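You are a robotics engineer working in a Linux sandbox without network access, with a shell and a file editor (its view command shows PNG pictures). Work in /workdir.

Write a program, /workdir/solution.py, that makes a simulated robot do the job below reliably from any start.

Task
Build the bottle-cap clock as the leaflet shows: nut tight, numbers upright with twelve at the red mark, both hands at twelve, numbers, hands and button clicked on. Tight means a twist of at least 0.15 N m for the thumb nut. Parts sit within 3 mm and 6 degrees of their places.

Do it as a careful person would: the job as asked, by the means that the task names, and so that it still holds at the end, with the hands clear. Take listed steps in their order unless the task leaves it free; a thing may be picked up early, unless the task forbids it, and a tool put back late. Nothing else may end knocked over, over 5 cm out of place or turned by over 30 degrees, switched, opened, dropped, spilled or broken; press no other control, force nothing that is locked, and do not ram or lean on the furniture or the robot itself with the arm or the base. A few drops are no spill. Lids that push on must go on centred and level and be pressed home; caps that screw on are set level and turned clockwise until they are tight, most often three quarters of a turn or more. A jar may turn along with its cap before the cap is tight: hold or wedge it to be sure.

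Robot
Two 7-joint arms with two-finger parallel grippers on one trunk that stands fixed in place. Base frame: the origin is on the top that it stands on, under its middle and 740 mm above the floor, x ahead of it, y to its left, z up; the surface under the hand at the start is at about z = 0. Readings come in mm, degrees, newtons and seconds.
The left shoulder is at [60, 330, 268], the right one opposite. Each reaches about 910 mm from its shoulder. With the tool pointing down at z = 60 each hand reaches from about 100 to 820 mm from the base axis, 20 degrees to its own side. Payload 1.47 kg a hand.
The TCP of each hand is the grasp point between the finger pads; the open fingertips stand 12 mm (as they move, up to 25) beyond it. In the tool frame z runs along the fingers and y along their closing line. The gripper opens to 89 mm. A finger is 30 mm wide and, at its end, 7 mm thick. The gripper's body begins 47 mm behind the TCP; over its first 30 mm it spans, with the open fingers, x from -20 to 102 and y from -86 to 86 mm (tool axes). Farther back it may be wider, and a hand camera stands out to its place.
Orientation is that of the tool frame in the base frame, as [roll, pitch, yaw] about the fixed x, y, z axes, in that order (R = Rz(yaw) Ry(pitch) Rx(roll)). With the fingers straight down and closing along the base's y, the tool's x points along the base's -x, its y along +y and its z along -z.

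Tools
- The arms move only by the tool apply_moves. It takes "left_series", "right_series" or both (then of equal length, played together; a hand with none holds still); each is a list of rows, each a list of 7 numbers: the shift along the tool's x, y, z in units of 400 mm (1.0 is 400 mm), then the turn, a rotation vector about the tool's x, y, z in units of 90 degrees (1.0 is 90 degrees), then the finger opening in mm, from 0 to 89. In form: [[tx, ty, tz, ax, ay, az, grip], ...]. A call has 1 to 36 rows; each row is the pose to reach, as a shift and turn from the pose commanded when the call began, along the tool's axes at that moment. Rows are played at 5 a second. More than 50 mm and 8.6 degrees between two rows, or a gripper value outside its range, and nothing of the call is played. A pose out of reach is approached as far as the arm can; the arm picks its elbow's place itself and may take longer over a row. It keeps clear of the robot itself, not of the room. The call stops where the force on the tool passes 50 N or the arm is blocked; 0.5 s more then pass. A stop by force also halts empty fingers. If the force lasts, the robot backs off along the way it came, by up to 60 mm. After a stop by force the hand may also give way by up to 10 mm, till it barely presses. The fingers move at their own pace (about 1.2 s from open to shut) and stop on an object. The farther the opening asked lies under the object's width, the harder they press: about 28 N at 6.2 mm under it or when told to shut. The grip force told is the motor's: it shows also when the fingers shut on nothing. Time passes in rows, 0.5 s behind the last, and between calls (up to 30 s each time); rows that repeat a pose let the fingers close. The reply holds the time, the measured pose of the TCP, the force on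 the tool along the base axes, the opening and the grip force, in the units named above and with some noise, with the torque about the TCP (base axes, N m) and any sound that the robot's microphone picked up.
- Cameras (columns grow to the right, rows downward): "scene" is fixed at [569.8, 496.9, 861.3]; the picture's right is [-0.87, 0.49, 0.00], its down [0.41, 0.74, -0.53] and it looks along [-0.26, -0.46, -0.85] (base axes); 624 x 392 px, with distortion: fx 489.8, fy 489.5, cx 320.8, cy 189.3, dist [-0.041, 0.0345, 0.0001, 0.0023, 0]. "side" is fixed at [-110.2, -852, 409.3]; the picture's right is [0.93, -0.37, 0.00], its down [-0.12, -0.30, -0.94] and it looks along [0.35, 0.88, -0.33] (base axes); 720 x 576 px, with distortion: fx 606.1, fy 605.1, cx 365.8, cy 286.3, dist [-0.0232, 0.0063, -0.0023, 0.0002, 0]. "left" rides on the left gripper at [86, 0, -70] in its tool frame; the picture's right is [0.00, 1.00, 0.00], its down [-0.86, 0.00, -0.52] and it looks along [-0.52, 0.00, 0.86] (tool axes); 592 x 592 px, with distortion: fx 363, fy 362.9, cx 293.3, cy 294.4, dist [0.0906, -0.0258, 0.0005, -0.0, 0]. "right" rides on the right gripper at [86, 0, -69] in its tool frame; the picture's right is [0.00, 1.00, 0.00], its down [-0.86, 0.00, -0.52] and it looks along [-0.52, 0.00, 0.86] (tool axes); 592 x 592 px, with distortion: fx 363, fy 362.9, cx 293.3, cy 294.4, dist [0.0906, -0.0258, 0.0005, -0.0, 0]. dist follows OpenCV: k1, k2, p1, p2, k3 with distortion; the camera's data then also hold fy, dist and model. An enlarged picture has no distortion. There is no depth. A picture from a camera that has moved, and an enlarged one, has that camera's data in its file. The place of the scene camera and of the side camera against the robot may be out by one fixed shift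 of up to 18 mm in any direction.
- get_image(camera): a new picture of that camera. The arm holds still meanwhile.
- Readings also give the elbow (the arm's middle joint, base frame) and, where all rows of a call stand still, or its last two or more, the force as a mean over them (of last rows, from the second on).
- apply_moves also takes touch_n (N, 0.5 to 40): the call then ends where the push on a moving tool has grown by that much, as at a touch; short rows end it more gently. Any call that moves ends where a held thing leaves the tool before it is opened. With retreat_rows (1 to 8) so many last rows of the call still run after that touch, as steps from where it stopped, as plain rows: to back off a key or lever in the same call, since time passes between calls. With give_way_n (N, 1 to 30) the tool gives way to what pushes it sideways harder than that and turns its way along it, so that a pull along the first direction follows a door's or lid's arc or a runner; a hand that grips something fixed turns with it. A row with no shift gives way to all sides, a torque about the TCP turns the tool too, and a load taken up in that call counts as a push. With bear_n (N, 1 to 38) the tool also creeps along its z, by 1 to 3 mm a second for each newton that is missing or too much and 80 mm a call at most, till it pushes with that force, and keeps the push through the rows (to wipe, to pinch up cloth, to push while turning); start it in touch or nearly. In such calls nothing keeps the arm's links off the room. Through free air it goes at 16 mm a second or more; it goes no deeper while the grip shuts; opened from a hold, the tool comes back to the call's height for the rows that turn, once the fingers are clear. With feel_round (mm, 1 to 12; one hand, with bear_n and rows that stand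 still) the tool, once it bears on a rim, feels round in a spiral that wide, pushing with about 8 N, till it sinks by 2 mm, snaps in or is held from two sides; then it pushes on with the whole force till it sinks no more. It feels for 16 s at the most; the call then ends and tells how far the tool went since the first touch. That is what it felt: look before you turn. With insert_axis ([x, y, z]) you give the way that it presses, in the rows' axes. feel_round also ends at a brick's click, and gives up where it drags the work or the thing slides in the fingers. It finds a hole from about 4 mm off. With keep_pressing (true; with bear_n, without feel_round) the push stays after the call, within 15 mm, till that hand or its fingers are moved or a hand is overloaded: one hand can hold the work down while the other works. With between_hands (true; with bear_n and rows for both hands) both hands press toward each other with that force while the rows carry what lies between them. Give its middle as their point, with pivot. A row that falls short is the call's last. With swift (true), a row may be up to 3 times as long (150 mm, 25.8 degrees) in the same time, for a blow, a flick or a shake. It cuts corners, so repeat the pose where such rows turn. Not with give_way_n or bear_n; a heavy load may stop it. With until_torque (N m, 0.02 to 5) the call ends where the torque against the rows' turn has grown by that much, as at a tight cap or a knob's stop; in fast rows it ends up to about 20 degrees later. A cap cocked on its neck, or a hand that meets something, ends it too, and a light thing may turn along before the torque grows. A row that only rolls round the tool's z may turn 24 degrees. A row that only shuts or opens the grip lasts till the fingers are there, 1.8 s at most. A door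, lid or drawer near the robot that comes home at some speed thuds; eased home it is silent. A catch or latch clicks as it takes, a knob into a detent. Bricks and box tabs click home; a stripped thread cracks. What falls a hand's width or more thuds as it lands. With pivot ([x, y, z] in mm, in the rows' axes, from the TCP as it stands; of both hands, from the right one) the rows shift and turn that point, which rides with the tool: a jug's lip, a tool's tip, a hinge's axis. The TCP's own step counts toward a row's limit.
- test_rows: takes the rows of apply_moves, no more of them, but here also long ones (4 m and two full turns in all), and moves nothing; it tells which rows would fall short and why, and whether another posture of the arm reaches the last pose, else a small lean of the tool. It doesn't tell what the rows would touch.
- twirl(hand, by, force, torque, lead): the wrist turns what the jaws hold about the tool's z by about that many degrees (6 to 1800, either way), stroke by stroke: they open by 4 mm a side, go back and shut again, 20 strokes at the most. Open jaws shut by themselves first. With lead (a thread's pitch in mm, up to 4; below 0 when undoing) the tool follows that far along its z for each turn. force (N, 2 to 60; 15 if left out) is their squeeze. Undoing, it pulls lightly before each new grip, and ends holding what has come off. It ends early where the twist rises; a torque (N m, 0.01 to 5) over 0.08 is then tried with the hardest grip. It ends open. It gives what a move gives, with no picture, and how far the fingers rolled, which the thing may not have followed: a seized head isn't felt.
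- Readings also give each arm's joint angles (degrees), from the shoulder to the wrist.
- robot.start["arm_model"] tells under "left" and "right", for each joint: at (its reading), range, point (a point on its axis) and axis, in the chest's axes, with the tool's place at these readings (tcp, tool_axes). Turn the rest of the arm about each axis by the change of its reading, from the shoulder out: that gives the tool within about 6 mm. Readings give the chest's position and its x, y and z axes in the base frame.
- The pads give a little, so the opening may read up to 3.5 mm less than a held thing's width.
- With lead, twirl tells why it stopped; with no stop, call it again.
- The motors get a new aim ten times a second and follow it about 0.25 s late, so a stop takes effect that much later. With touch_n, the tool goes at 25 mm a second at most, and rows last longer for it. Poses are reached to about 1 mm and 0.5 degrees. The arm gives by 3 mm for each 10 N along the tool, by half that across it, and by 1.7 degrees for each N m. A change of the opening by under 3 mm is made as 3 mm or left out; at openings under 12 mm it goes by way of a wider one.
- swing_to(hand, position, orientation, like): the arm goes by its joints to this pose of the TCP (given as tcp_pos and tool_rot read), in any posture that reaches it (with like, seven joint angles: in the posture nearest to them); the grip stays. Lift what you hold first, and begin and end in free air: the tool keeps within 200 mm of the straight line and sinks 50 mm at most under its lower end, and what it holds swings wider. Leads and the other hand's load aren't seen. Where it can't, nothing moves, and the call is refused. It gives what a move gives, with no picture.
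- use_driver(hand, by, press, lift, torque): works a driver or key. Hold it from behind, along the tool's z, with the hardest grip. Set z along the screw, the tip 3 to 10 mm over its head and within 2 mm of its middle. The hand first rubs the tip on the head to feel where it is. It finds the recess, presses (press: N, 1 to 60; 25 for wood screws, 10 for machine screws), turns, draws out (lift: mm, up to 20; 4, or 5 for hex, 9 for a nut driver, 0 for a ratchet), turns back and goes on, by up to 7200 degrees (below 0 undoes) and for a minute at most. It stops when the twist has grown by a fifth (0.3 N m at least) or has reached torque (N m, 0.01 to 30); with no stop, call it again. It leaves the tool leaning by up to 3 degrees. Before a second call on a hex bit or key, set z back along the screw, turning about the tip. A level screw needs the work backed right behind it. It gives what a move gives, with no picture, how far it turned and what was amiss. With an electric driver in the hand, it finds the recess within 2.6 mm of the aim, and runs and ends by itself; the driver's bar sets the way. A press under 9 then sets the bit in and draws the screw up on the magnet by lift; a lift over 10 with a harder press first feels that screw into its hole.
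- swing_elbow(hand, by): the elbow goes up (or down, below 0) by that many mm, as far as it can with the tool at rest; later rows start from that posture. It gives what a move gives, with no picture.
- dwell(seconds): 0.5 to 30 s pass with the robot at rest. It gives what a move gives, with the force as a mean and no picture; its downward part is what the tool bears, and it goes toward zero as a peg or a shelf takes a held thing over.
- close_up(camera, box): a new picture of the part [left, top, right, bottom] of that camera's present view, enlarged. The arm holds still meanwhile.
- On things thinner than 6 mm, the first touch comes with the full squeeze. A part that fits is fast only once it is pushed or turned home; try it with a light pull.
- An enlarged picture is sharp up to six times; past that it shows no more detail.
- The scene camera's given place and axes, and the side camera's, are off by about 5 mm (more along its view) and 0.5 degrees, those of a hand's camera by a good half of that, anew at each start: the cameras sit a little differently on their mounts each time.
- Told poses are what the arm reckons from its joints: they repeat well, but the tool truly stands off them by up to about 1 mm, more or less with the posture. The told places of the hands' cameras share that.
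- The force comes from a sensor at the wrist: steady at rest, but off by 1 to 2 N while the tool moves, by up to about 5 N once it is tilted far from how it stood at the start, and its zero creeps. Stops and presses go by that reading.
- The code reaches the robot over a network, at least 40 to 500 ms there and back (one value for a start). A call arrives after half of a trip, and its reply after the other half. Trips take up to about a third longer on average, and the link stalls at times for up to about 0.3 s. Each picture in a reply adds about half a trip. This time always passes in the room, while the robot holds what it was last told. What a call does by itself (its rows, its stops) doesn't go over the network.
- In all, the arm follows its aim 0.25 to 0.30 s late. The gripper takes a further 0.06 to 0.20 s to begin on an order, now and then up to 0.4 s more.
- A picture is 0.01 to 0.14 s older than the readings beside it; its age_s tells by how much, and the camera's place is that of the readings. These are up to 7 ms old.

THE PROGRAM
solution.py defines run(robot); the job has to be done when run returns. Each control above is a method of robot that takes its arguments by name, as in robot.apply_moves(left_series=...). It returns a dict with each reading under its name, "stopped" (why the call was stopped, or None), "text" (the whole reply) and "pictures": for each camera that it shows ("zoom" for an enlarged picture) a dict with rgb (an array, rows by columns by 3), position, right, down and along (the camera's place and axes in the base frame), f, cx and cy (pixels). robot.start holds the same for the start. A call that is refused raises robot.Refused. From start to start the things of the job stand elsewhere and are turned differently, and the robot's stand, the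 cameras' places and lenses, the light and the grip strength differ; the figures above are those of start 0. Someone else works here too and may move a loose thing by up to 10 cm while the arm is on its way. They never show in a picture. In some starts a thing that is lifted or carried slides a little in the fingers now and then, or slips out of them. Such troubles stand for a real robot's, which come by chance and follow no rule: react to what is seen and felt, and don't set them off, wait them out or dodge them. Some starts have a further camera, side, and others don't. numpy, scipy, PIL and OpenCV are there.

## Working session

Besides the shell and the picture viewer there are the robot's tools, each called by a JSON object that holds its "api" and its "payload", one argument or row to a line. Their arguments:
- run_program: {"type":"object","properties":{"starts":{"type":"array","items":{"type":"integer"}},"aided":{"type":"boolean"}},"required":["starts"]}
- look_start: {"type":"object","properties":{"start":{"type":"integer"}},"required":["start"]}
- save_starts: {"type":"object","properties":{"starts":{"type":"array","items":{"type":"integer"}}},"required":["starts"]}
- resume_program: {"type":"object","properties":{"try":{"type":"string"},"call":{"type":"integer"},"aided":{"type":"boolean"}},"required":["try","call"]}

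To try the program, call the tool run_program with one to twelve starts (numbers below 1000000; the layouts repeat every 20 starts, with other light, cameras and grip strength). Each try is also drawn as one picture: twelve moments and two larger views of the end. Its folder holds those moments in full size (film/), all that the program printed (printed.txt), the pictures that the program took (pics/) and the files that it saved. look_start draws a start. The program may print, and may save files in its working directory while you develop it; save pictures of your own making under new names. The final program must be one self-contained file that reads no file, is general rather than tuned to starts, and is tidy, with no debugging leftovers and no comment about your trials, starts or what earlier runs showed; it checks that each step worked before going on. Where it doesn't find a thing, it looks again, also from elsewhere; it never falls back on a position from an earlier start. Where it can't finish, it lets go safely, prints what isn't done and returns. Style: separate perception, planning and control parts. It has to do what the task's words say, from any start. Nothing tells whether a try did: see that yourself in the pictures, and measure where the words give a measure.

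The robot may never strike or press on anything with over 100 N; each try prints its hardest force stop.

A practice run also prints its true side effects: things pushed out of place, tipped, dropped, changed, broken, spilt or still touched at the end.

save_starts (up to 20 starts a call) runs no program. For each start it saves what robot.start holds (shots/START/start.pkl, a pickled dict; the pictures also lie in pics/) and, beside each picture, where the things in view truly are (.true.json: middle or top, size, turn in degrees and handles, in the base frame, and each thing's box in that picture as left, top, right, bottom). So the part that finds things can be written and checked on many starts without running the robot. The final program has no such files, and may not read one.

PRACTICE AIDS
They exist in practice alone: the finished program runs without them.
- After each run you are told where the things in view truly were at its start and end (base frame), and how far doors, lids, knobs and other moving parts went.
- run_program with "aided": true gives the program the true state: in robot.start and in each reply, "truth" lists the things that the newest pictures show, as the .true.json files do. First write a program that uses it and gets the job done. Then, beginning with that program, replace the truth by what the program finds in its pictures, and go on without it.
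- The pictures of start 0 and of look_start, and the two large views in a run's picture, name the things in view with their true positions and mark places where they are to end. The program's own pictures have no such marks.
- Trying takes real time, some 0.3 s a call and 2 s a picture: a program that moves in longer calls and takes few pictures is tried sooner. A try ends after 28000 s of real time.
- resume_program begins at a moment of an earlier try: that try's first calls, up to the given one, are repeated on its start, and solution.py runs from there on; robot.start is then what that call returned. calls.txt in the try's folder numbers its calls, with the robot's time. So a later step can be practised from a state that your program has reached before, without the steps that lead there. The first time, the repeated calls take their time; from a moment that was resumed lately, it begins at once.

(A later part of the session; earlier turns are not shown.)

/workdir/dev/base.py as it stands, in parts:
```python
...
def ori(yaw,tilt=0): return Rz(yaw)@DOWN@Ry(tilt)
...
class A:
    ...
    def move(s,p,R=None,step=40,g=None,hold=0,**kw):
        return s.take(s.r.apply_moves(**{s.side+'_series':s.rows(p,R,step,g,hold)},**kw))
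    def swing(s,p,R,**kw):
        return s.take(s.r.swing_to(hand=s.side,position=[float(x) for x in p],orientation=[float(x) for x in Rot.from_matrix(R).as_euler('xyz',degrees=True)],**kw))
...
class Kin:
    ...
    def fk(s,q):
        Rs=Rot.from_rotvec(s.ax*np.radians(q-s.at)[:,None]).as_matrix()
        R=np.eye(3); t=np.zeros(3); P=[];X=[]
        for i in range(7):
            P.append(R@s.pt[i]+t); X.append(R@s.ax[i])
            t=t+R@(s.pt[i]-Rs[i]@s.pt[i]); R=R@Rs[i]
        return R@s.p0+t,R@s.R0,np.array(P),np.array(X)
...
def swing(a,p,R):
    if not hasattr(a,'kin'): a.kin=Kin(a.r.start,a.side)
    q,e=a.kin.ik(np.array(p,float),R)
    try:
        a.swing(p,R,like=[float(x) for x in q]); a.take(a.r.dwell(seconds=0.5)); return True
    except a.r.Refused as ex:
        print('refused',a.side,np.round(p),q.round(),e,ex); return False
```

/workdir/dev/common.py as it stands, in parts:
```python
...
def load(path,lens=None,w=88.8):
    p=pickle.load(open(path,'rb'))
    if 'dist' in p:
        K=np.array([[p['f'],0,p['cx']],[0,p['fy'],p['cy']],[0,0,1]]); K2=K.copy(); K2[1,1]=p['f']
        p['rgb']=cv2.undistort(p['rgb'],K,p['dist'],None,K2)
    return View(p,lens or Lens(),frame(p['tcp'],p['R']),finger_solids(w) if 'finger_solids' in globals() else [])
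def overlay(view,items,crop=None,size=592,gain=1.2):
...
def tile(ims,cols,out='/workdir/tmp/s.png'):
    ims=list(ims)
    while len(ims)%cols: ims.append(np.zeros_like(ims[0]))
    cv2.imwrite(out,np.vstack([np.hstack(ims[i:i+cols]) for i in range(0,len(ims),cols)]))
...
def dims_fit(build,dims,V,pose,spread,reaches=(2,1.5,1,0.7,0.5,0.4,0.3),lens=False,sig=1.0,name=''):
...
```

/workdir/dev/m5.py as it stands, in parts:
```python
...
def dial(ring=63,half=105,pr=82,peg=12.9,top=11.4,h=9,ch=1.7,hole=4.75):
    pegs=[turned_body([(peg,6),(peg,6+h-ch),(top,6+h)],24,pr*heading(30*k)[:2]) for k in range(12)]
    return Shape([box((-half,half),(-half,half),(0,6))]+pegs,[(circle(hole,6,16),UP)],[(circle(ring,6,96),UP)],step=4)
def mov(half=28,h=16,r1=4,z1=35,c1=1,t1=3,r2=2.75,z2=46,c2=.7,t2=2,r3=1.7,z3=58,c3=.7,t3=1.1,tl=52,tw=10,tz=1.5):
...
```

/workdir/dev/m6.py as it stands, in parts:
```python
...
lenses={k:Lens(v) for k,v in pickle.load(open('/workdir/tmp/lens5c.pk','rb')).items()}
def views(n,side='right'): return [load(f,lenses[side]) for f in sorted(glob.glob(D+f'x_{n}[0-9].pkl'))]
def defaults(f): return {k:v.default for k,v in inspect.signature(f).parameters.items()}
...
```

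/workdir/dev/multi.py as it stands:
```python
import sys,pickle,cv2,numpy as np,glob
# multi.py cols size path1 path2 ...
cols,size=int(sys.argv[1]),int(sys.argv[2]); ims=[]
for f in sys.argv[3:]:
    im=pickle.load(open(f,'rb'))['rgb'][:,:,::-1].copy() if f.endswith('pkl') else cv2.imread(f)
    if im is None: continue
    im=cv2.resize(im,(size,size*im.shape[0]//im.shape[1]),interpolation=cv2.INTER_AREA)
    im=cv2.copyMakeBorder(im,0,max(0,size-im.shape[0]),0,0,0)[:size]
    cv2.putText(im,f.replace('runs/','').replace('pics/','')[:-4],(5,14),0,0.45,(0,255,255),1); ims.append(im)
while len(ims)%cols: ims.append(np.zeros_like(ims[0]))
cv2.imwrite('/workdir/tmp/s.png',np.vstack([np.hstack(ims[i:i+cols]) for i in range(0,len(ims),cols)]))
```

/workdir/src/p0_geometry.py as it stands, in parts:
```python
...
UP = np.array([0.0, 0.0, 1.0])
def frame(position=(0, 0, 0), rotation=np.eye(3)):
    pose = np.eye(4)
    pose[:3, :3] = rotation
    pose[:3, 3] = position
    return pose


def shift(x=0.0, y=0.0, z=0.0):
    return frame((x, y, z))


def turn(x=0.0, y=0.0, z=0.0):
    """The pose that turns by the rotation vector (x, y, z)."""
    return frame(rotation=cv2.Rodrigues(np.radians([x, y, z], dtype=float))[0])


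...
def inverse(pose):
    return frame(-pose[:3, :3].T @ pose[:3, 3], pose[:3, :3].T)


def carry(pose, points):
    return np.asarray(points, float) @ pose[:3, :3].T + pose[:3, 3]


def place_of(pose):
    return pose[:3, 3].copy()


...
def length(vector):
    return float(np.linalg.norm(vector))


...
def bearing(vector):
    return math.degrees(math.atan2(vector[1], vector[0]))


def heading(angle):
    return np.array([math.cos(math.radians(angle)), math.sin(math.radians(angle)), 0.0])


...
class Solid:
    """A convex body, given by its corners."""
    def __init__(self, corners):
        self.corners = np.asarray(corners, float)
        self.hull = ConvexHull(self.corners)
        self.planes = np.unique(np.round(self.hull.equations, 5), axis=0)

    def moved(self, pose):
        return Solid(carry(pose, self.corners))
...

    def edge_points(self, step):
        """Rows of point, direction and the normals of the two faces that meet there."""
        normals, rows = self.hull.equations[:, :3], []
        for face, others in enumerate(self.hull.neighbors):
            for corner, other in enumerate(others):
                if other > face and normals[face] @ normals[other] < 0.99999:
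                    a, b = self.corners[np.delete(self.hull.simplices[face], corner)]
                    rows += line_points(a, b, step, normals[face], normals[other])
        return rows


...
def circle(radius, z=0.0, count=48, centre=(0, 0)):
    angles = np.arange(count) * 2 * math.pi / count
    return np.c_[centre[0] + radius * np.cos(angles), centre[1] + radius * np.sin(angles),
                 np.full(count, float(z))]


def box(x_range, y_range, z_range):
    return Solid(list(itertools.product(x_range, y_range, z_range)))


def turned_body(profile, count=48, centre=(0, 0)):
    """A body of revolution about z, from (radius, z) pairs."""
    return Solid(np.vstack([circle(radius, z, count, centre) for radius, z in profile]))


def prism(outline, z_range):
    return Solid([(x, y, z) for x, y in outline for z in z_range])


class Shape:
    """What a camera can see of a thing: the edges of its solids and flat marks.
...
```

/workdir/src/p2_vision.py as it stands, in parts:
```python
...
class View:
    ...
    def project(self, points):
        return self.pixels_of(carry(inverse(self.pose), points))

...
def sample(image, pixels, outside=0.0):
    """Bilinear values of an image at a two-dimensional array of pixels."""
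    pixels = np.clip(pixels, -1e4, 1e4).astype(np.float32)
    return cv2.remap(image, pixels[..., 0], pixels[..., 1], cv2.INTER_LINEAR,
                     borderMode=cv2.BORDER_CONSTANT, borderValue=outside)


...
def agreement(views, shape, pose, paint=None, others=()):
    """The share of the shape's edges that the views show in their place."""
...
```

```bash
cd /workdir && cat > dev/e6.py <<'EOF'
def ik2(s,p,R,q5,q6=-30):
    d=np.array(p)-s.pt[0]; az=math.degrees(math.atan2(d[1],d[0])); sg=s.ax[0,2]
    q=np.array([az*sg,-25,0,160,q5,q6,0.])
    _,R1,_,X=s.fk(q); a=math.degrees(math.atan2(R[1,0],R[0,0])-math.atan2(R1[1,0],R1[0,0]))
    q[6]=np.clip(((a+180)%360-180)*np.sign(X[6,2]),-170,170)
    for it in range(60):
        p1,R1,P,X=s.fk(q)
        e=np.r_[(p-p1)/300,Rot.from_matrix(R@R1.T).as_rotvec(),math.radians(q5-q[4])]
        J=np.vstack([np.cross(X,p1-P).T/300,X.T,np.eye(7)[4]])
        dq=J.T@np.linalg.solve(J@J.T+1e-4*np.eye(7),e); dq*=min(1,0.3/np.abs(dq).max())
        q=np.clip(q+np.degrees(dq),s.lim[:,0]+2,s.lim[:,1]-2)
    return q,np.linalg.norm(e)*300
def run(robot):
    L=A(robot,'left'); k=Kin(robot.start,'left')
    f=open('log.txt','w')
    def say(t,p):
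        print(t,'err',(L.p-p).round(1),'q',np.round(L.q).astype(int).tolist(),'elbow',np.round(L.last['left_elbow']),'|',L.last['stopped'],L.last['text'].split('z of:')[-1][:16].split('\n')[0],L.last['time_s'],file=f)
    for az,yaw,q5 in ((20,20,120),(20,70,140),(20,-30,-140),(20,110,160)):
        u=np.array([math.cos(math.radians(az)),math.sin(math.radians(az)),0]); s=np.array([60,330,0])
        p=s+u*260+[0,0,200]; swing(L,p,ori(yaw)); say(f'yaw{yaw} start',p)
        p=s+u*200+[0,0,130]; q,e=ik2(k,p,ori(yaw),q5); print('ik',q.round(),e,file=f)
        try: L.swing(p,ori(yaw),like=q.tolist()); say(' swung',p)
        except robot.Refused as ex: print(ex,file=f); continue
        for r,z in ((160,100),(160,30),(135,30),(115,30),(115,100),(300,130)):
            p=s+u*r+[0,0,z]
            L.move(p,ori(yaw),step=25,hold=2); say(f' r{r} z{z}',p)
if __name__=='__main__':
    np.set_printoptions(precision=0,suppress=True,linewidth=170)
    k=Kin(pickle.load(open('shots/0/start.pkl','rb')),'left')
    for r,z in ((200,130),(160,30),(120,10),(120,100),(300,10),(450,10)):
        for q5 in (90,120,140,170): print(r,z,*ik2(k,np.array([60+r,330,z]),ori(0),q5))
EOF
cat dev/base.py dev/e6.py > solution.py; python3 solution.py
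```

```text
200 130 [173. -36. -16. 151.  90. -93. -40.] 752.466659417279
200 130 [103. -76. -63. 159. 120. -86. -95.] 4.744603073227532e-13
200 130 [  81.  -40.  -58.  154.  140.  -57. -125.] 4.615830711982604e-13
200 130 [  32.  -16.  -26.  150.  170.  -45. -166.] 1.2518583494932667e-13
160 30 [ 104. -103.  -89.  174.   90.  -93.  -82.] 72.43112204654685
160 30 [  93.  -35.  -72.  170.  120.  -40. -102.] 1.2114043135054786e-13
160 30 [  84.  -19.  -67.  166.  140.  -28. -126.] 2.7946756607740815e-13
160 30 [  49.   -5.  -45.  161.  170.  -23. -166.] 8.844775913663102e-14
120 10 [101. -77. -89. 179.  90. -77. -76.] 28.86252346031955
120 10 [ 89. -28. -63. 178. 120. -29. -94.] 1.701885423956328e-13
120 10 [  75.  -16.  -54.  174.  140.  -20. -120.] 4.3834402210217647e-13
120 10 [  34.   -6.  -28.  169.  170.  -16. -165.] 1.6581058303673172e-14
120 100 [ 173. -102.   23.  167.   90.  -93.  -32.] 698.5330281097748
120 100 [ 173. -103.   38.  179.  120.  -93.   92.] 802.6204111946599
120 100 [  74.  -51.  -44.  172.  140.  -57. -112.] 2.5271122167292604e-13
120 100 [  22.  -29.  -14.  166.  170.  -42. -163.] 1.0310297087297014e-13
300 10 [ 115.  -86.  -93.  144.   90.  -85. -102.] 2.8917929740696956e-13
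300 10 [ 126.  -38. -111.  140.  120.  -42. -118.] 3.041407518158432e-13
300 10 [ 141.  -27. -130.  136.  140.  -32. -137.] 4.969215895358055e-13
300 10 [ -10.   20.   13.  133.  170.  -28. -169.] 2.118833498996854e-14
450 10 [ 133.  -90.  -92.  103.   90.  -88. -124.] 4.1981160695595283e-13
450 10 [ 142.  -59. -119.  101.  120.  -59. -134.] 2.452399446110533e-13
450 10 [ 154.  -48. -139.   98.  140.  -50. -148.] 2.483662463311307e-13
450 10 [  -7.   42.   10.   95.  170.  -44. -172.] 4.3690716739773997e-13
```

```bash
cd /workdir && sed -i 's/((20,20,120),(20,70,140),(20,-30,-140),(20,110,160))/((20,20,150),(20,70,160),(20,-30,-160),(20,110,160),(20,150,160))/' dev/e6.py && cat dev/base.py dev/e6.py > solution.py
```

```text
(no output)
```

{"api": "run_program", "payload": {
  "starts": [5]
}}

```text
start 5: the program ran to its end; ended at 104 s after 45 calls; force stops 0; side effects: none; picture: runs/009_start5/film.png
truly, at the start (base frame, mm): clock movement middle [160.0, 28.0, 29.0], turned 6.0 degrees; clock face board middle [370.0, 182.0, 42.0], turned -103.0 degrees; steel washer middle [408.0, -218.0, 21.0], turned -86.0 degrees; number cap middle [205.0, -221.0, 26.0], turned -85.0 degrees; number cap middle [199.0, -273.0, 26.0], turned -122.0 degrees; number cap middle [193.0, -325.0, 26.0], turned -92.0 degrees; number cap middle [186.0, -376.0, 26.0], turned -67.0 degrees; number cap middle [257.0, -228.0, 26.0], turned -107.0 degrees; number cap middle [251.0, -279.0, 26.0], turned -79.0 degrees; number cap middle [244.0, -331.0, 26.0], turned -129.0 degrees; number cap middle [238.0, -383.0, 26.0], turned -89.0 degrees; number cap middle [309.0, -234.0, 26.0], turned -112.0 degrees; number cap middle [302.0, -286.0, 26.0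], turned -73.0 degrees; number cap middle [296.0, -337.0, 26.0], turned -103.0 degrees; number cap middle [289.0, -389.0, 26.0], turned -62.0 degrees; thumb nut middle [477.0, -280.0, 15.0], turned 73.0 degrees
truly, at the end (base frame, mm): clock movement middle [160.0, 28.0, 29.0], turned 6.0 degrees; clock face board middle [370.0, 182.0, 42.0], turned -103.0 degrees; steel washer middle [408.0, -218.0, 21.0], turned -86.0 degrees; number cap middle [205.0, -221.0, 26.0], turned -85.0 degrees; number cap middle [199.0, -273.0, 26.0], turned -122.0 degrees; number cap middle [193.0, -325.0, 26.0], turned -92.0 degrees; number cap middle [186.0, -376.0, 26.0], turned -67.0 degrees; number cap middle [257.0, -228.0, 26.0], turned -107.0 degrees; number cap middle [251.0, -279.0, 26.0], turned -79.0 degrees; number cap middle [244.0, -331.0, 26.0], turned -129.0 degrees; number cap middle [238.0, -383.0, 26.0], turned -89.0 degrees; number cap middle [309.0, -234.0, 26.0], turned -112.0 degrees; number cap middle [302.0, -286.0, 26.0], turned -73.0 degrees; number cap middle [296.0, -337.0, 26.0], turned -103.0 degrees; number cap middle [289.0, -389.0, 26.0], turned -62.0 degrees; thumb nut middle [477.0, -280.0, 15.0], turned 73.0 degrees
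```

```bash
cd /workdir && cat runs/009_start5/log.txt
```

```text
yaw20 start err [-0.3  0.4 -0.2] q [-20, -43, 0, 157, 0, 65, 0] elbow [-90. 276. 519.] | None time_s: 5.0 5.0
ik [  50.  -29.  -52.  152.  150.  -51. -139.] 2.1555534903151207e-13
 swung err [-0.5  0.1  0.4] q [51, -31, -53, 152, 149, -52, -137] elbow [ 16. 452. 536.] | None time_s: 9.3 9.3
 r160 z100 err [ 0.5 -0.1 -0.7] q [46, -33, -47, 162, 146, -47, -131] elbow [ -3. 452. 532.] | None  [90.0, -150.0] 11.1
 r160 z30 err [-0.6  0.1  0.2] q [61, -16, -66, 165, 145, -26, -132] elbow [ 72. 407. 555.] | None  [60.0, -70.0] 13.0
 r135 z30 err [0.4 0.  0.1] q [50, -19, -53, 170, 145, -26, -129] elbow [ 51. 407. 555.] | None  [40.0, -50.0] 14.6
 r115 z30 err [13.5  5.   0.1] q [48, -20, -51, 171, 144, -27, -128] elbow [ 45. 408. 555.] | None  [0.0, 0.0] 15.7
 r115 z100 err [ 13.6   5.  -69.9] q [49, -20, -51, 171, 144, -27, -128] elbow [ 45. 408. 555.] | None  [0.0, 0.0] 16.9
 r300 z130 err [-0.6  0.3  0.4] q [86, -26, -90, 132, 146, -53, -143] elbow [103. 463. 531.] | None  [70.0, -350.0] 19.8
yaw70 start err [-0.2 -0.1  0.2] q [-21, -43, 1, 157, 1, 65, 49] elbow [-90. 272. 519.] | None time_s: 26.1 26.1
ik [  35.  -22.  -43.  150.  160.  -47. -103.] 3.8914222093055247e-13
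 swung err [-0.1 -0.8 -0.3] q [36, -22, -44, 151, 159, -48, -101] elbow [ 20. 405. 553.] | None time_s: 31.0 31.0
 r160 z100 err [0.2 1.1 0. ] q [33, -26, -39, 160, 156, -43, -96] elbow [  0. 408. 549.] | None  [140.0, -100.0] 32.8
 r160 z30 err [ 0.2 -0.2  0.4] q [45, -8, -57, 162, 162, -23, -105] elbow [ 80. 372. 562.] | None  [110.0, -20.0] 34.8
 r135 z30 err [ 0.1  0.3 -0.5] q [37, -14, -45, 168, 156, -24, -95] elbow [ 56. 380. 561.] | None  [90.0, 0.0] 36.5
 r115 z30 err [13.8  5.3 -0.5] q [36, -14, -43, 169, 155, -24, -93] elbow [ 54. 380. 561.] | None  [20.0, 0.0] 37.7
 r115 z100 err [ 14.    5.4 -70.4] q [36, -14, -43, 169, 155, -24, -93] elbow [ 54. 380. 561.] | None  [20.0, 0.0] 38.9
 r300 z130 err [-0.5 -0.1  1.1] q [92, -12, -104, 130, 163, -48, -111] elbow [114. 404. 551.] | None  [120.0, -300.0] 41.9
yaw-30 start err [ 0.2 -0.1  0.2] q [-20, -42, 0, 157, 0, 65, -50] elbow [-90. 276. 519.] | None time_s: 47.8 47.8
ik [ -75.  -22.   43.  150. -160.  -47.  103.] 1.750514691950382e-13
 swung err [-0.  -0.2 -0.2] q [-76, -22, 44, 150, -160, -48, 102] elbow [ 77. 250. 554.] | None time_s: 52.2 52.2
 r160 z100 err [ 0.  -0.2 -0.4] q [-71, -26, 38, 161, -156, -43, 96] elbow [ 61. 232. 549.] | None  [100.0, 0.0] 54.0
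 r160 z30 err [-0.3  0.2  0.4] q [-84, -8, 56, 162, -164, -24, 107] elbow [102. 314. 562.] | None  [10.0, -10.0] 56.0
 r135 z30 err [11.9  4.9  0.2] q [-80, -10, 50, 165, -160, -24, 101] elbow [ 96. 303. 562.] | None  [0.0, 0.0] 57.1
 r115 z30 err [30.7 11.8  0.2] q [-80, -10, 50, 165, -160, -24, 101] elbow [ 96. 303. 562.] | None  [0.0, 0.0] 58.3
 r115 z100 err [ 23.1   9.3 -52.4] q [-74, -18, 42, 166, -156, -29, 95] elbow [ 79. 270. 559.] | None  [0.0, 0.0] 59.6
 r300 z130 err [-0.1 -1.2 -0.2] q [-131, -12, 104, 130, -163, -48, 112] elbow [148. 307. 551.] | None  [300.0, -120.0] 62.6
yaw110 start err [ 0.4 -0.3 -0.2] q [-21, -42, 1, 157, 0, 65, 90] elbow [-88. 273. 520.] | None time_s: 68.3 68.3
ik [ 35. -22. -43. 150. 160. -47. -63.] 2.804094244321339e-13
 swung err [-0.3  0.4 -0.4] q [35, -22, -44, 151, 159, -48, -61] elbow [ 19. 403. 554.] | None time_s: 73.0 73.0
 r160 z100 err [ 0.  -0.7  0.2] q [32, -26, -39, 160, 157, -43, -56] elbow [ -0. 406. 549.] | None  [180.0, -60.0] 74.7
 r160 z30 err [ 0.1 -0.4 67.9] q [32, -26, -39, 160, 157, -42, -56] elbow [  2. 405. 550.] | None  [180.0, -60.0] 75.9
 r135 z30 err [23.5  7.9 67. ] q [32, -25, -39, 160, 157, -42, -56] elbow [  3. 405. 550.] | None  [180.0, -60.0] 77.0
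 r115 z30 err [42.4 14.8 67. ] q [32, -25, -39, 160, 157, -42, -56] elbow [  3. 405. 550.] | None  [180.0, -60.0] 78.2
 r115 z100 err [42.4 14.8 -3. ] q [32, -25, -39, 160, 157, -42, -56] elbow [  3. 405. 550.] | None  [180.0, -60.0] 79.3
 r300 z130 err [0.4 0.4 0.6] q [93, -13, -106, 130, 163, -48, -71] elbow [115. 405. 551.] | None  [160.0, -260.0] 82.1
yaw150 start err [0.5 0.1 0. ] q [-22, -42, 2, 157, 1, 65, 129] elbow [-87. 270. 520.] | None time_s: 88.5 88.5
ik [ 35. -22. -43. 150. 160. -47. -23.] 4.798544813883104e-13
 swung err [-0.1 -0.3 -0.6] q [35, -22, -43, 151, 160, -47, -22] elbow [ 20. 402. 554.] | None time_s: 93.2 93.2
 r160 z100 err [-0.4  0.2  0.5] q [31, -26, -38, 160, 157, -43, -16] elbow [ -1. 404. 550.] | None  [220.0, -20.0] 94.9
 r160 z30 err [ 0.3 -0.1  0. ] q [44, -7, -57, 162, 165, -23, -30] elbow [ 84. 368. 562.] | None  [10.0, -20.0] 96.9
 r135 z30 err [3.  1.4 0.3] q [36, -13, -44, 167, 157, -24, -17] elbow [ 59. 376. 562.] | None  [0.0, -10.0] 98.2
 r115 z30 err [21.8  8.2  0.2] q [36, -12, -44, 167, 157, -24, -17] elbow [ 60. 375. 562.] | None  [0.0, -10.0] 99.4
 r115 z100 err [ 21.7   8.1 -68.9] q [35, -13, -44, 167, 157, -24, -17] elbow [ 58. 376. 562.] | None  [0.0, -10.0] 100.5
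 r300 z130 err [-0.  -0.5  0.8] q [92, -13, -104, 130, 163, -48, -31] elbow [114. 404. 551.] | None  [200.0, -220.0] 103.6
```

```bash
cd /workdir
sed -i 's/(peg,6),(peg,6+h-ch),(top,6+h)/(peg,5),(peg,5+h-ch),(top,5+h)/; s/(-half,half),(0,6))/(-half,half),(0,5))/; s/circle(hole,6,16)/circle(hole,5,16)/; s/circle(ring,6,96)/circle(ring,5,96)/' dev/m5.py && python3 dev/m5.py | grep -v "per view" && python3 dev/m6.py | grep agree
cat > dev/m7.py <<'EOF'
exec(open('/workdir/dev/m6.py').read().split('def washer')[0])
def ortho(v,pose,z,half,size=440,centre=(0,0),grid=5):
    g=(np.arange(size)-size/2)*2*half/size; X,Y=np.meshgrid(g+centre[0],-g+centre[1])
    im=np.clip(sample(v.rgb,v.project(carry(pose,np.dstack([X,Y,X*0+z]))))[:,:,::-1]*1.25,0,255).astype(np.uint8).copy()
    o=im.copy()
    for k in range(-40,41):
        x=int(round(size/2+(k*grid-centre[0]%grid)*size/2/half)); y=int(round(size/2-(k*grid-centre[1]%grid)*size/2/half))
        cv2.line(o,(x,0),(x,size),(255,255,0)); cv2.line(o,(0,y),(size,y),(255,255,0))
    return cv2.addWeighted(im,0.8,o,0.2,0)
ims=[]
V=views('cap'); v=V[0]
def cap(r=13.7,ri=12,ro=13): return Shape([box((-.1,.1),(-.1,.1),(0,.1))],[(circle(x,6),UP) for x in (r,ri,ro)])
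ims.append(ortho(v,shift(289.3,-389,0),29,20,grid=2))
P=frame((289.3,-389,26))@turn(z=bearing(place_of(v.pose)-(289,-389,0))+90)@turn(x=90); ims.append(ortho(v,P,0,20,grid=2))
V=views('strip')
def strip(a=115,b=47.5,h=10): return Shape([box((-a,a),(-b,b),(0,h))],step=3)
ims+=[ortho(V[0],shift(430,-310,0),10,140,grid=10)]
S=strip(); best=None
for yaw in range(-110,-70,4):
    p=fit(V,S,shift(430,-305,0)@turn(z=yaw),(15,15,0,0,0,8),(20,14,9,5,3,1.5),'wood'); a=agreement(V,S,p)
    if best is None or a>best[0]: best=(a,p)
S,p=dims_fit(strip,defaults(strip),V,best[1],(3,3,0,0,0,3),name='strip',reaches=(4,3,2,1,1,.5),sig=3); print(carry(inverse(p),[408.2,-217.4,20]))
ims.append(overlay(V[1],[(S,p)],size=440))
v=load('/workdir/runs/004_start5/x_tray.pkl'); ims.append(ortho(v,shift(247.4,-305,0)@turn(z=-6.8),10,130,grid=10))
v=load('/workdir/runs/007_start5/x_jig2.pkl',lenses['right']); ims.append(overlay(v,[],size=440))
tile(ims,3)
EOF
python3 dev/m7.py; ls runs/003_start0/x_*
```

```text
dial [370.21 182.06  35.    -0.06   0.04 -13.51] {'ring': 62.91, 'pr': 82.07, 'peg': 12.87, 'top': 11.4, 'h': 9.19, 'ch': 1.68, 'hole': 4.78} agree 0.87 [ 2.74 -0.01  2.17 -0.03  0.07  0.2 ]
mov [161.51  16.34   0.     0.     0.    96.  ] {'h': 15.35, 'r1': 4.02, 'z1': 34.52, 'c1': -0.84, 't1': 2.94, 'r2': 2.83, 'z2': 44.6, 'c2': -0.44, 't2': 1.87, 'r3': 1.73, 'z3': 58.26, 'c3': 1.49, 't3': 1.08, 'tl': 51.7, 'tw': 9.64, 'tz': 1.93} agree 0.68 
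dial r [369.19 182.74  35.    -0.01  -0.04 -13.42] {} agree 0.85 [-2.79  2.48  6.38  0.07  0.09  0.25]
jig [344.59 -48.73   0.     0.     0.    -0.01] {'hx': 118.77, 'hy': 117.9, 'h': 11.67, 'pi': 29.18, 'po': 34.16, 'ph': 16.6, 'gap': 13.28, 'bi': 80.27, 'bo': 115.76, 'bh': 27.89, 'li': 106.36, 'lh': 31.13, 'sx': 55.04, 'sy': 100.03, 'sr': 4.08} agree 0.66 
washer [ 407.8  -217.14   20.56    0.      0.      0.  ] {'r': 11.95, 'hole': 4.41, 'h': 1.65} agree 0.8 
nut [ 476.68 -278.85   10.26    0.      0.     12.49] {'r': 11.52, 'hole': 4.32, 'h': 8.99} agree 0.86 
hour [ 410.14 -317.78   10.13    0.02    0.31  -86.03] {'r': 7.5, 'hole': 2.89, 'h': 8.96, 'l': 45.91, 'wl': 31.74, 'w': 5.99, 'w0': 3.1, 'wt': -0.04, 'z0': 0.32, 't': 1.14} agree 0.88 
minute [ 565.29 -336.67    0.48   -1.11   -1.3    95.72] {'r': 7.41, 'hole': 1.85, 'h': 9.12, 'l': 61.66, 'wl': 45.07, 'w': 4.41, 'w0': 3.42, 'wt': 0.99, 'z0': 0.6, 't': 0.05} agree 0.84 
button [ 533.46 -468.64    0.31    0.      0.      0.  ] {'r': 6.5, 'h': 11.55, 'c': 2.53, 't': 3.48} agree 0.89 
strip [ 434.13 -310.42    0.      0.      0.    -85.96] {'a': 115.43, 'b': 49.7, 'h': 10.16} agree 0.67 
[-94.61 -19.31  20.  ]
runs/003_start0/x_board0.pkl
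runs/003_start0/x_board2.pkl
runs/003_start0/x_boardc0.pkl
runs/003_start0/x_button0.pkl
runs/003_start0/x_button1.pkl
runs/003_start0/x_cap0.pkl
runs/003_start0/x_cap1.pkl
runs/003_start0/x_hour0.pkl
runs/003_start0/x_hour1.pkl
runs/003_start0/x_hour2.pkl
runs/003_start0/x_jig0.pkl
runs/003_start0/x_jig1.pkl
runs/003_start0/x_jig2.pkl
runs/003_start0/x_minute0.pkl
runs/003_start0/x_minute1.pkl
runs/003_start0/x_mov0.pkl
runs/003_start0/x_mov1.pkl
runs/003_start0/x_mov2.pkl
runs/003_start0/x_nut0.pkl
runs/003_start0/x_nut1.pkl
runs/003_start0/x_pocket0.pkl
runs/003_start0/x_pocket1.pkl
runs/003_start0/x_strip0.pkl
runs/003_start0/x_strip1.pkl
runs/003_start0/x_tray0.pkl
runs/003_start0/x_tray1.pkl
runs/003_start0/x_washer0.pkl
runs/003_start0/x_washer1.pkl
```

View /workdir/tmp/s.png

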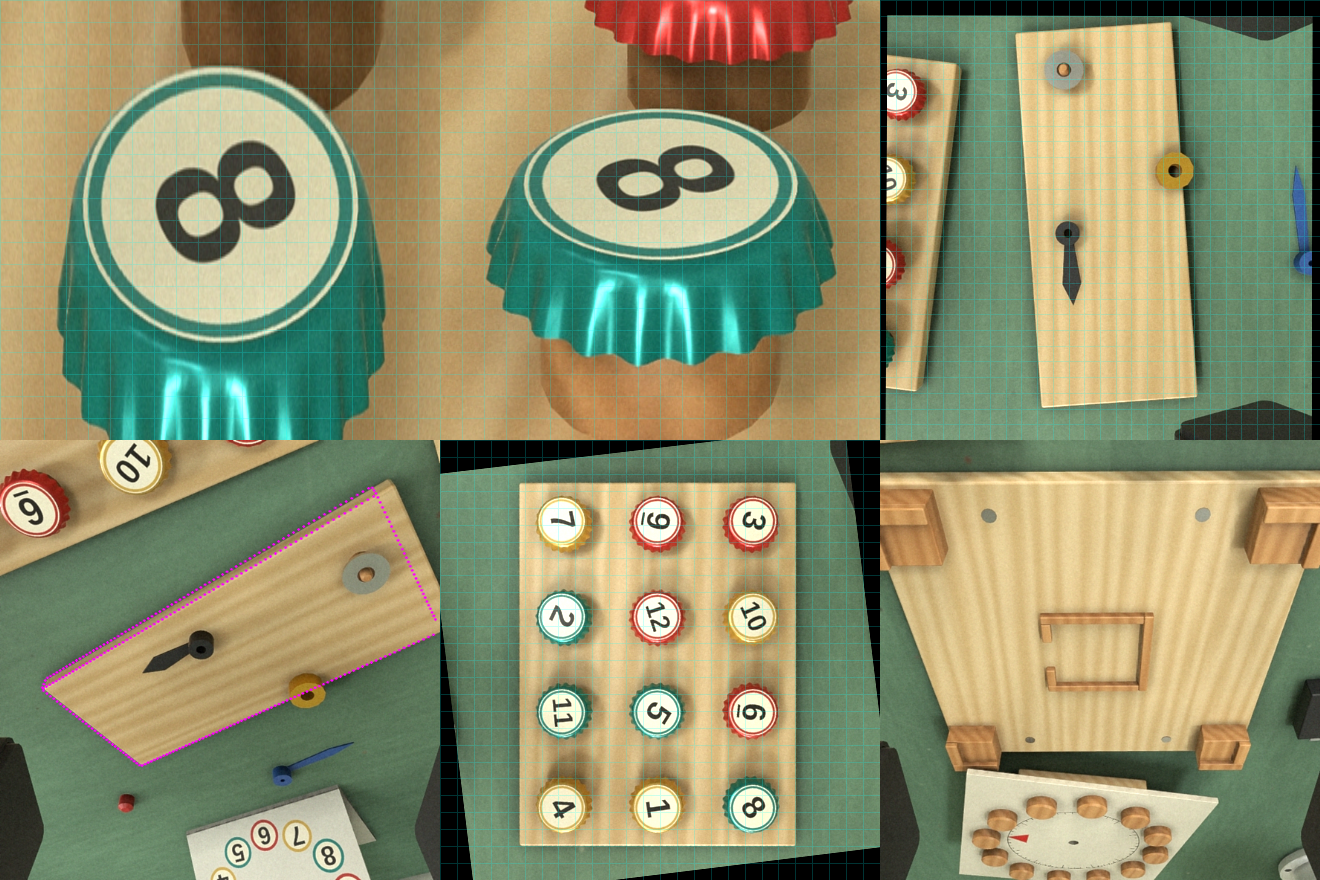

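```bash
cd /workdir && cat > src/p1_kit.py <<'EOF'


# ---------------------------------------------------------------------------
# The shapes of the kit and of the hand
# ---------------------------------------------------------------------------

CRADLE_FLOOR, CRADLE_SEAT = 12.0, 28.0
DIAL_FACE, PEG_TOP, PEG_CIRCLE = 5.0, 14.0, 82.0
RISER_TOP, STRIP_TOP = 35.0, 10.0
CAP_TOP, LABEL_RADIUS = 6.0, 10.9


@dataclass(eq=False)
class Part:
    """A thing that the robot handles.

    Each hold is a frame on the part whose y axis is a line along which the
    fingers can close; they then stand width apart and may touch the part
    between the two heights of the band. After a turn by period about z the
    part looks the same.
    """
    name: str
    shape: Shape
    paint: str
    width: float
    band: tuple
    holds: list
    period: float = 360.0

    @property
    def corners(self):
        return np.vstack([solid.corners for solid in self.shape.solids])


def turns(step, first=0.0):
    return [turn(z=angle) for angle in np.arange(first, 360, step)]


def peg_place(hour):
    return PEG_CIRCLE * heading(-30 * hour)


def cradle_shape():
    solids = [box((-118, 118), (-118, 118), (0, CRADLE_FLOOR)), box((-34.4, -29.2), (-34.4, 34.4), (12, 16.6))]
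    for side in (1, -1):
        solids += [box((-29.2, 34.4), (side * 29.2, side * 34.4), (12, 16.6)),
                   box((29.2, 34.4), (side * 13.3, side * 29.2), (12, 16.6))]
        for end in (1, -1):
            solids += [box((end * 80.3, end * 115.6), (side * 80.3, side * 115.6), (12, CRADLE_SEAT)),
                       box((end * 80.3, end * 115.6), (side * 106.3, side * 115.6), (CRADLE_SEAT, 31.2)),
                       box((end * 106.3, end * 115.6), (side * 80.3, side * 106.3), (CRADLE_SEAT, 31.2))]
    screws = [(circle(4.05, 12.2, 16, centre), UP) for centre in itertools.product((-55, 55), (-100, 100))]
    return Shape(solids, screws, step=3)


def dial_shape():
    pegs = [turned_body([(12.9, DIAL_FACE), (12.9, 12.4), (11.4, PEG_TOP)], 24, peg_place(hour)[:2])
            for hour in range(12)]
    return Shape([box((-105, 105), (-105, 105), (0, DIAL_FACE))] + pegs,
                 marks=[(circle(4.75, DIAL_FACE, 16), UP)], lines=[(circle(62.9, DIAL_FACE, 96), UP)], step=4)


def shaft_solids():
    return [turned_body([(4.0, 16), (4.0, 33.5), (3.0, 35)], 24), turned_body([(2.8, 35), (2.8, 44.3), (2.0, 45.3)], 24),
            turned_body([(1.75, 45.3), (1.75, 56.6), (1.0, 58)], 24)]


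def bored(solids, radius, height, step=1.0):
    """The shape of solids with a hole along z through them."""
    return Shape(solids, [(circle(radius, height, 24), UP), (circle(radius, 0, 24), -UP)], step=step)


def hand_shape(reach, root, belly, bore):
    blade = [(6.5, root), (0.7 * reach, belly), (reach, 0), (0.7 * reach, -belly), (6.5, -root)]
    return bored([turned_body([(7.5, 0), (7.5, 9)], 24), prism(blade, (0.2, 1.4))], bore, 9)


CRADLE = cradle_shape()
SHAFT = Shape(shaft_solids())
STRIP = Shape([box((-120, 120), (-50, 50), (0, STRIP_TOP))], step=3)
TRAY = Shape([box((-82, 82), (-108, 108), (0, 10))], step=3)
TRAY_PLACES = [np.array([x, y, 23.0]) for x in (-52, 0, 52) for y in (-78, -26, 26, 78)]
WASHER_PLACE = np.array([-90.0, -20.0, 20.2])

MOVEMENT = Part("movement", Shape([box((-27.8, 27.8), (-27.8, 27.8), (0, 15.8)), box((27.8, 51.8), (-9.7, 9.7), (0, 2))]
                                  + shaft_solids(), step=1.5), "black", 56, (5.5, 16), turns(90))
DIAL = Part("board", dial_shape(), "pale", 25.8, (DIAL_FACE, 12.4),
            [frame(peg_place(hour)) @ turn(z=side - 30 * hour) for hour in range(12) for side in (90, -90)])
WASHER = Part("washer", bored([turned_body([(12, 0), (12, 1.6)])], 4.4, 1.6), "steel", 24, (0, 1.6), turns(15), 30)
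NUT = Part("nut", bored([turned_body([(11.5, 0), (11.5, 9)], 12)], 4.3, 9), "brass", 22.2, (0, 9), turns(30, 15), 30)
HOUR_HAND = Part("hour hand", hand_shape(46, 3.05, 6.0, 2.9), "black", 15, (0, 9), turns(15))
MINUTE_HAND = Part("minute hand", hand_shape(64, 3.0, 3.9, 1.85), "blue", 15, (0, 9), turns(15))
BUTTON = Part("button", Shape([turned_body([(6.5, 0), (6.5, 9), (3.5, 11.5)], 24)], [(circle(1.85, 0, 24), -UP)]),
              "red", 13, (0, 9), turns(15), 30)

PAD_HALF_WIDTH = 15.0


def fingertip(opening):
    """How far the fingertips stand beyond the TCP; they swing on links of 55 mm."""
    return math.sqrt(55 ** 2 - (opening / 2 - 9) ** 2) - 29.75


def finger_solids(opening, tip=None):
    tip = fingertip(opening) if tip is None else tip
    solids = []
    for side in (1, -1):
        sections = [((-16, 16), (0, 7), (0, 42))], [((-9, 9), (3, 13), (9,)), ((-13, 13), (3, 36), (52, 70))]
        for group in sections:
            solids.append(Solid([(x, side * (opening / 2 + y), tip - z)
                                 for section in group for x, y, z in itertools.product(*section)]))
    return solids


def body_solids(opening):
    span = max(55, opening / 2 + 42)
    return [box((-20, 20), (-span, span), (-77, -47)), box((20, 102), (-35, 35), (-100, -47)),
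            box((-55, 45), (-52, 52), (-150, -77)), turned_body([(45, -280), (45, -150)], 12)]
EOF
python3 - <<'EOF'
import re
s=open('/workdir/src/p0_geometry.py').read()
s=s.replace('''        self.planes = np.unique(np.round(self.hull.equations, 5), axis=0)
''','''        self.planes = np.unique(np.round(self.hull.equations, 5), axis=0)
        self.low, self.high = self.corners.min(axis=0), self.corners.max(axis=0)
''')
s=s.replace('''    def edge_points(self, step):''','''    def skin(self, step):
        """Points all over the surface, about step apart."""
        points = []
        for a, b, c in self.corners[self.hull.simplices]:
            count = math.ceil(2 * max(length(b - a), length(c - a), length(c - b)) / step)
            u, v = np.array([(i, j) for i in range(count + 1) for j in range(count + 1 - i)]).T / count
            points.append(a + np.outer(u, b - a) + np.outer(v, c - a))
        points = np.vstack(points)
        points = points[np.argsort(-np.linalg.norm(points - points.mean(axis=0), axis=1))]
        return points[np.unique(np.floor(points / step), axis=0, return_index=True)[1]]

    def edge_points(self, step):''')
open('/workdir/src/p0_geometry.py','w').write(s)
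EOF
python3 dev/multi.py 2 700 runs/009_start5/film/*0[3]*.png runs/009_start5/film/*0[8]*.png; ls runs/009_start5/film | head -20; grep -n "leant\|sound\|click" -r runs/*/printed.txt | head -5; head -5 runs/009_start5/calls.txt | cut -c1-300
```

```text
00_0s.png
01_15s.png
02_20s.png
03_33s.png
04_39s.png
05_52s.png
06_58s.png
07_73s.png
08_78s.png
09_93s.png
10_98s.png
11_104s.png
runs/004_start7/printed.txt:3: [ 460.4 -625.   237.2] [180.  -30.9 179.9] w 88.8 F [1.  0.2 0.1] T [-0.02  0.13  0.02] q [-26.6, 28.6, -3.1, 77.0, -13.5, 101.6, 150.9] | None | ['the left forearm leant on something, up to 8 N', 'stops so far: 1']
runs/004_start7/printed.txt:4: [ 323.3 -625.6  182.7] [-180.    10.  -179.9] w 88.8 F [ 0.4 -0.4 -0.3] T [0.06 0.05 0.01] q [-48.8, -15.3, -2.9, 142.5, 9.7, 46.9, 122.0] | None | ['the left forearm leant on something, up to 8 N', 'stops so far: 1']
runs/004_start7/printed.txt:5: [ 192.9 -539.2  221.9] [180.  -30.7 -90. ] w 88.8 F [ 0.  -0.1 -0.6] T [-0.01 -0.01  0.  ] q [-37.7, -73.9, -0.1, 174.1, -27.2, 62.6, 61.2] | None | ['the left forearm leant on something, up to 7 N', 'stops so far: 1']
1 3.6 s swing_to
2 5.0 s dwell
3 9.3 s swing_to
4 11.1 s apply_moves
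5 13.0 s apply_moves
```

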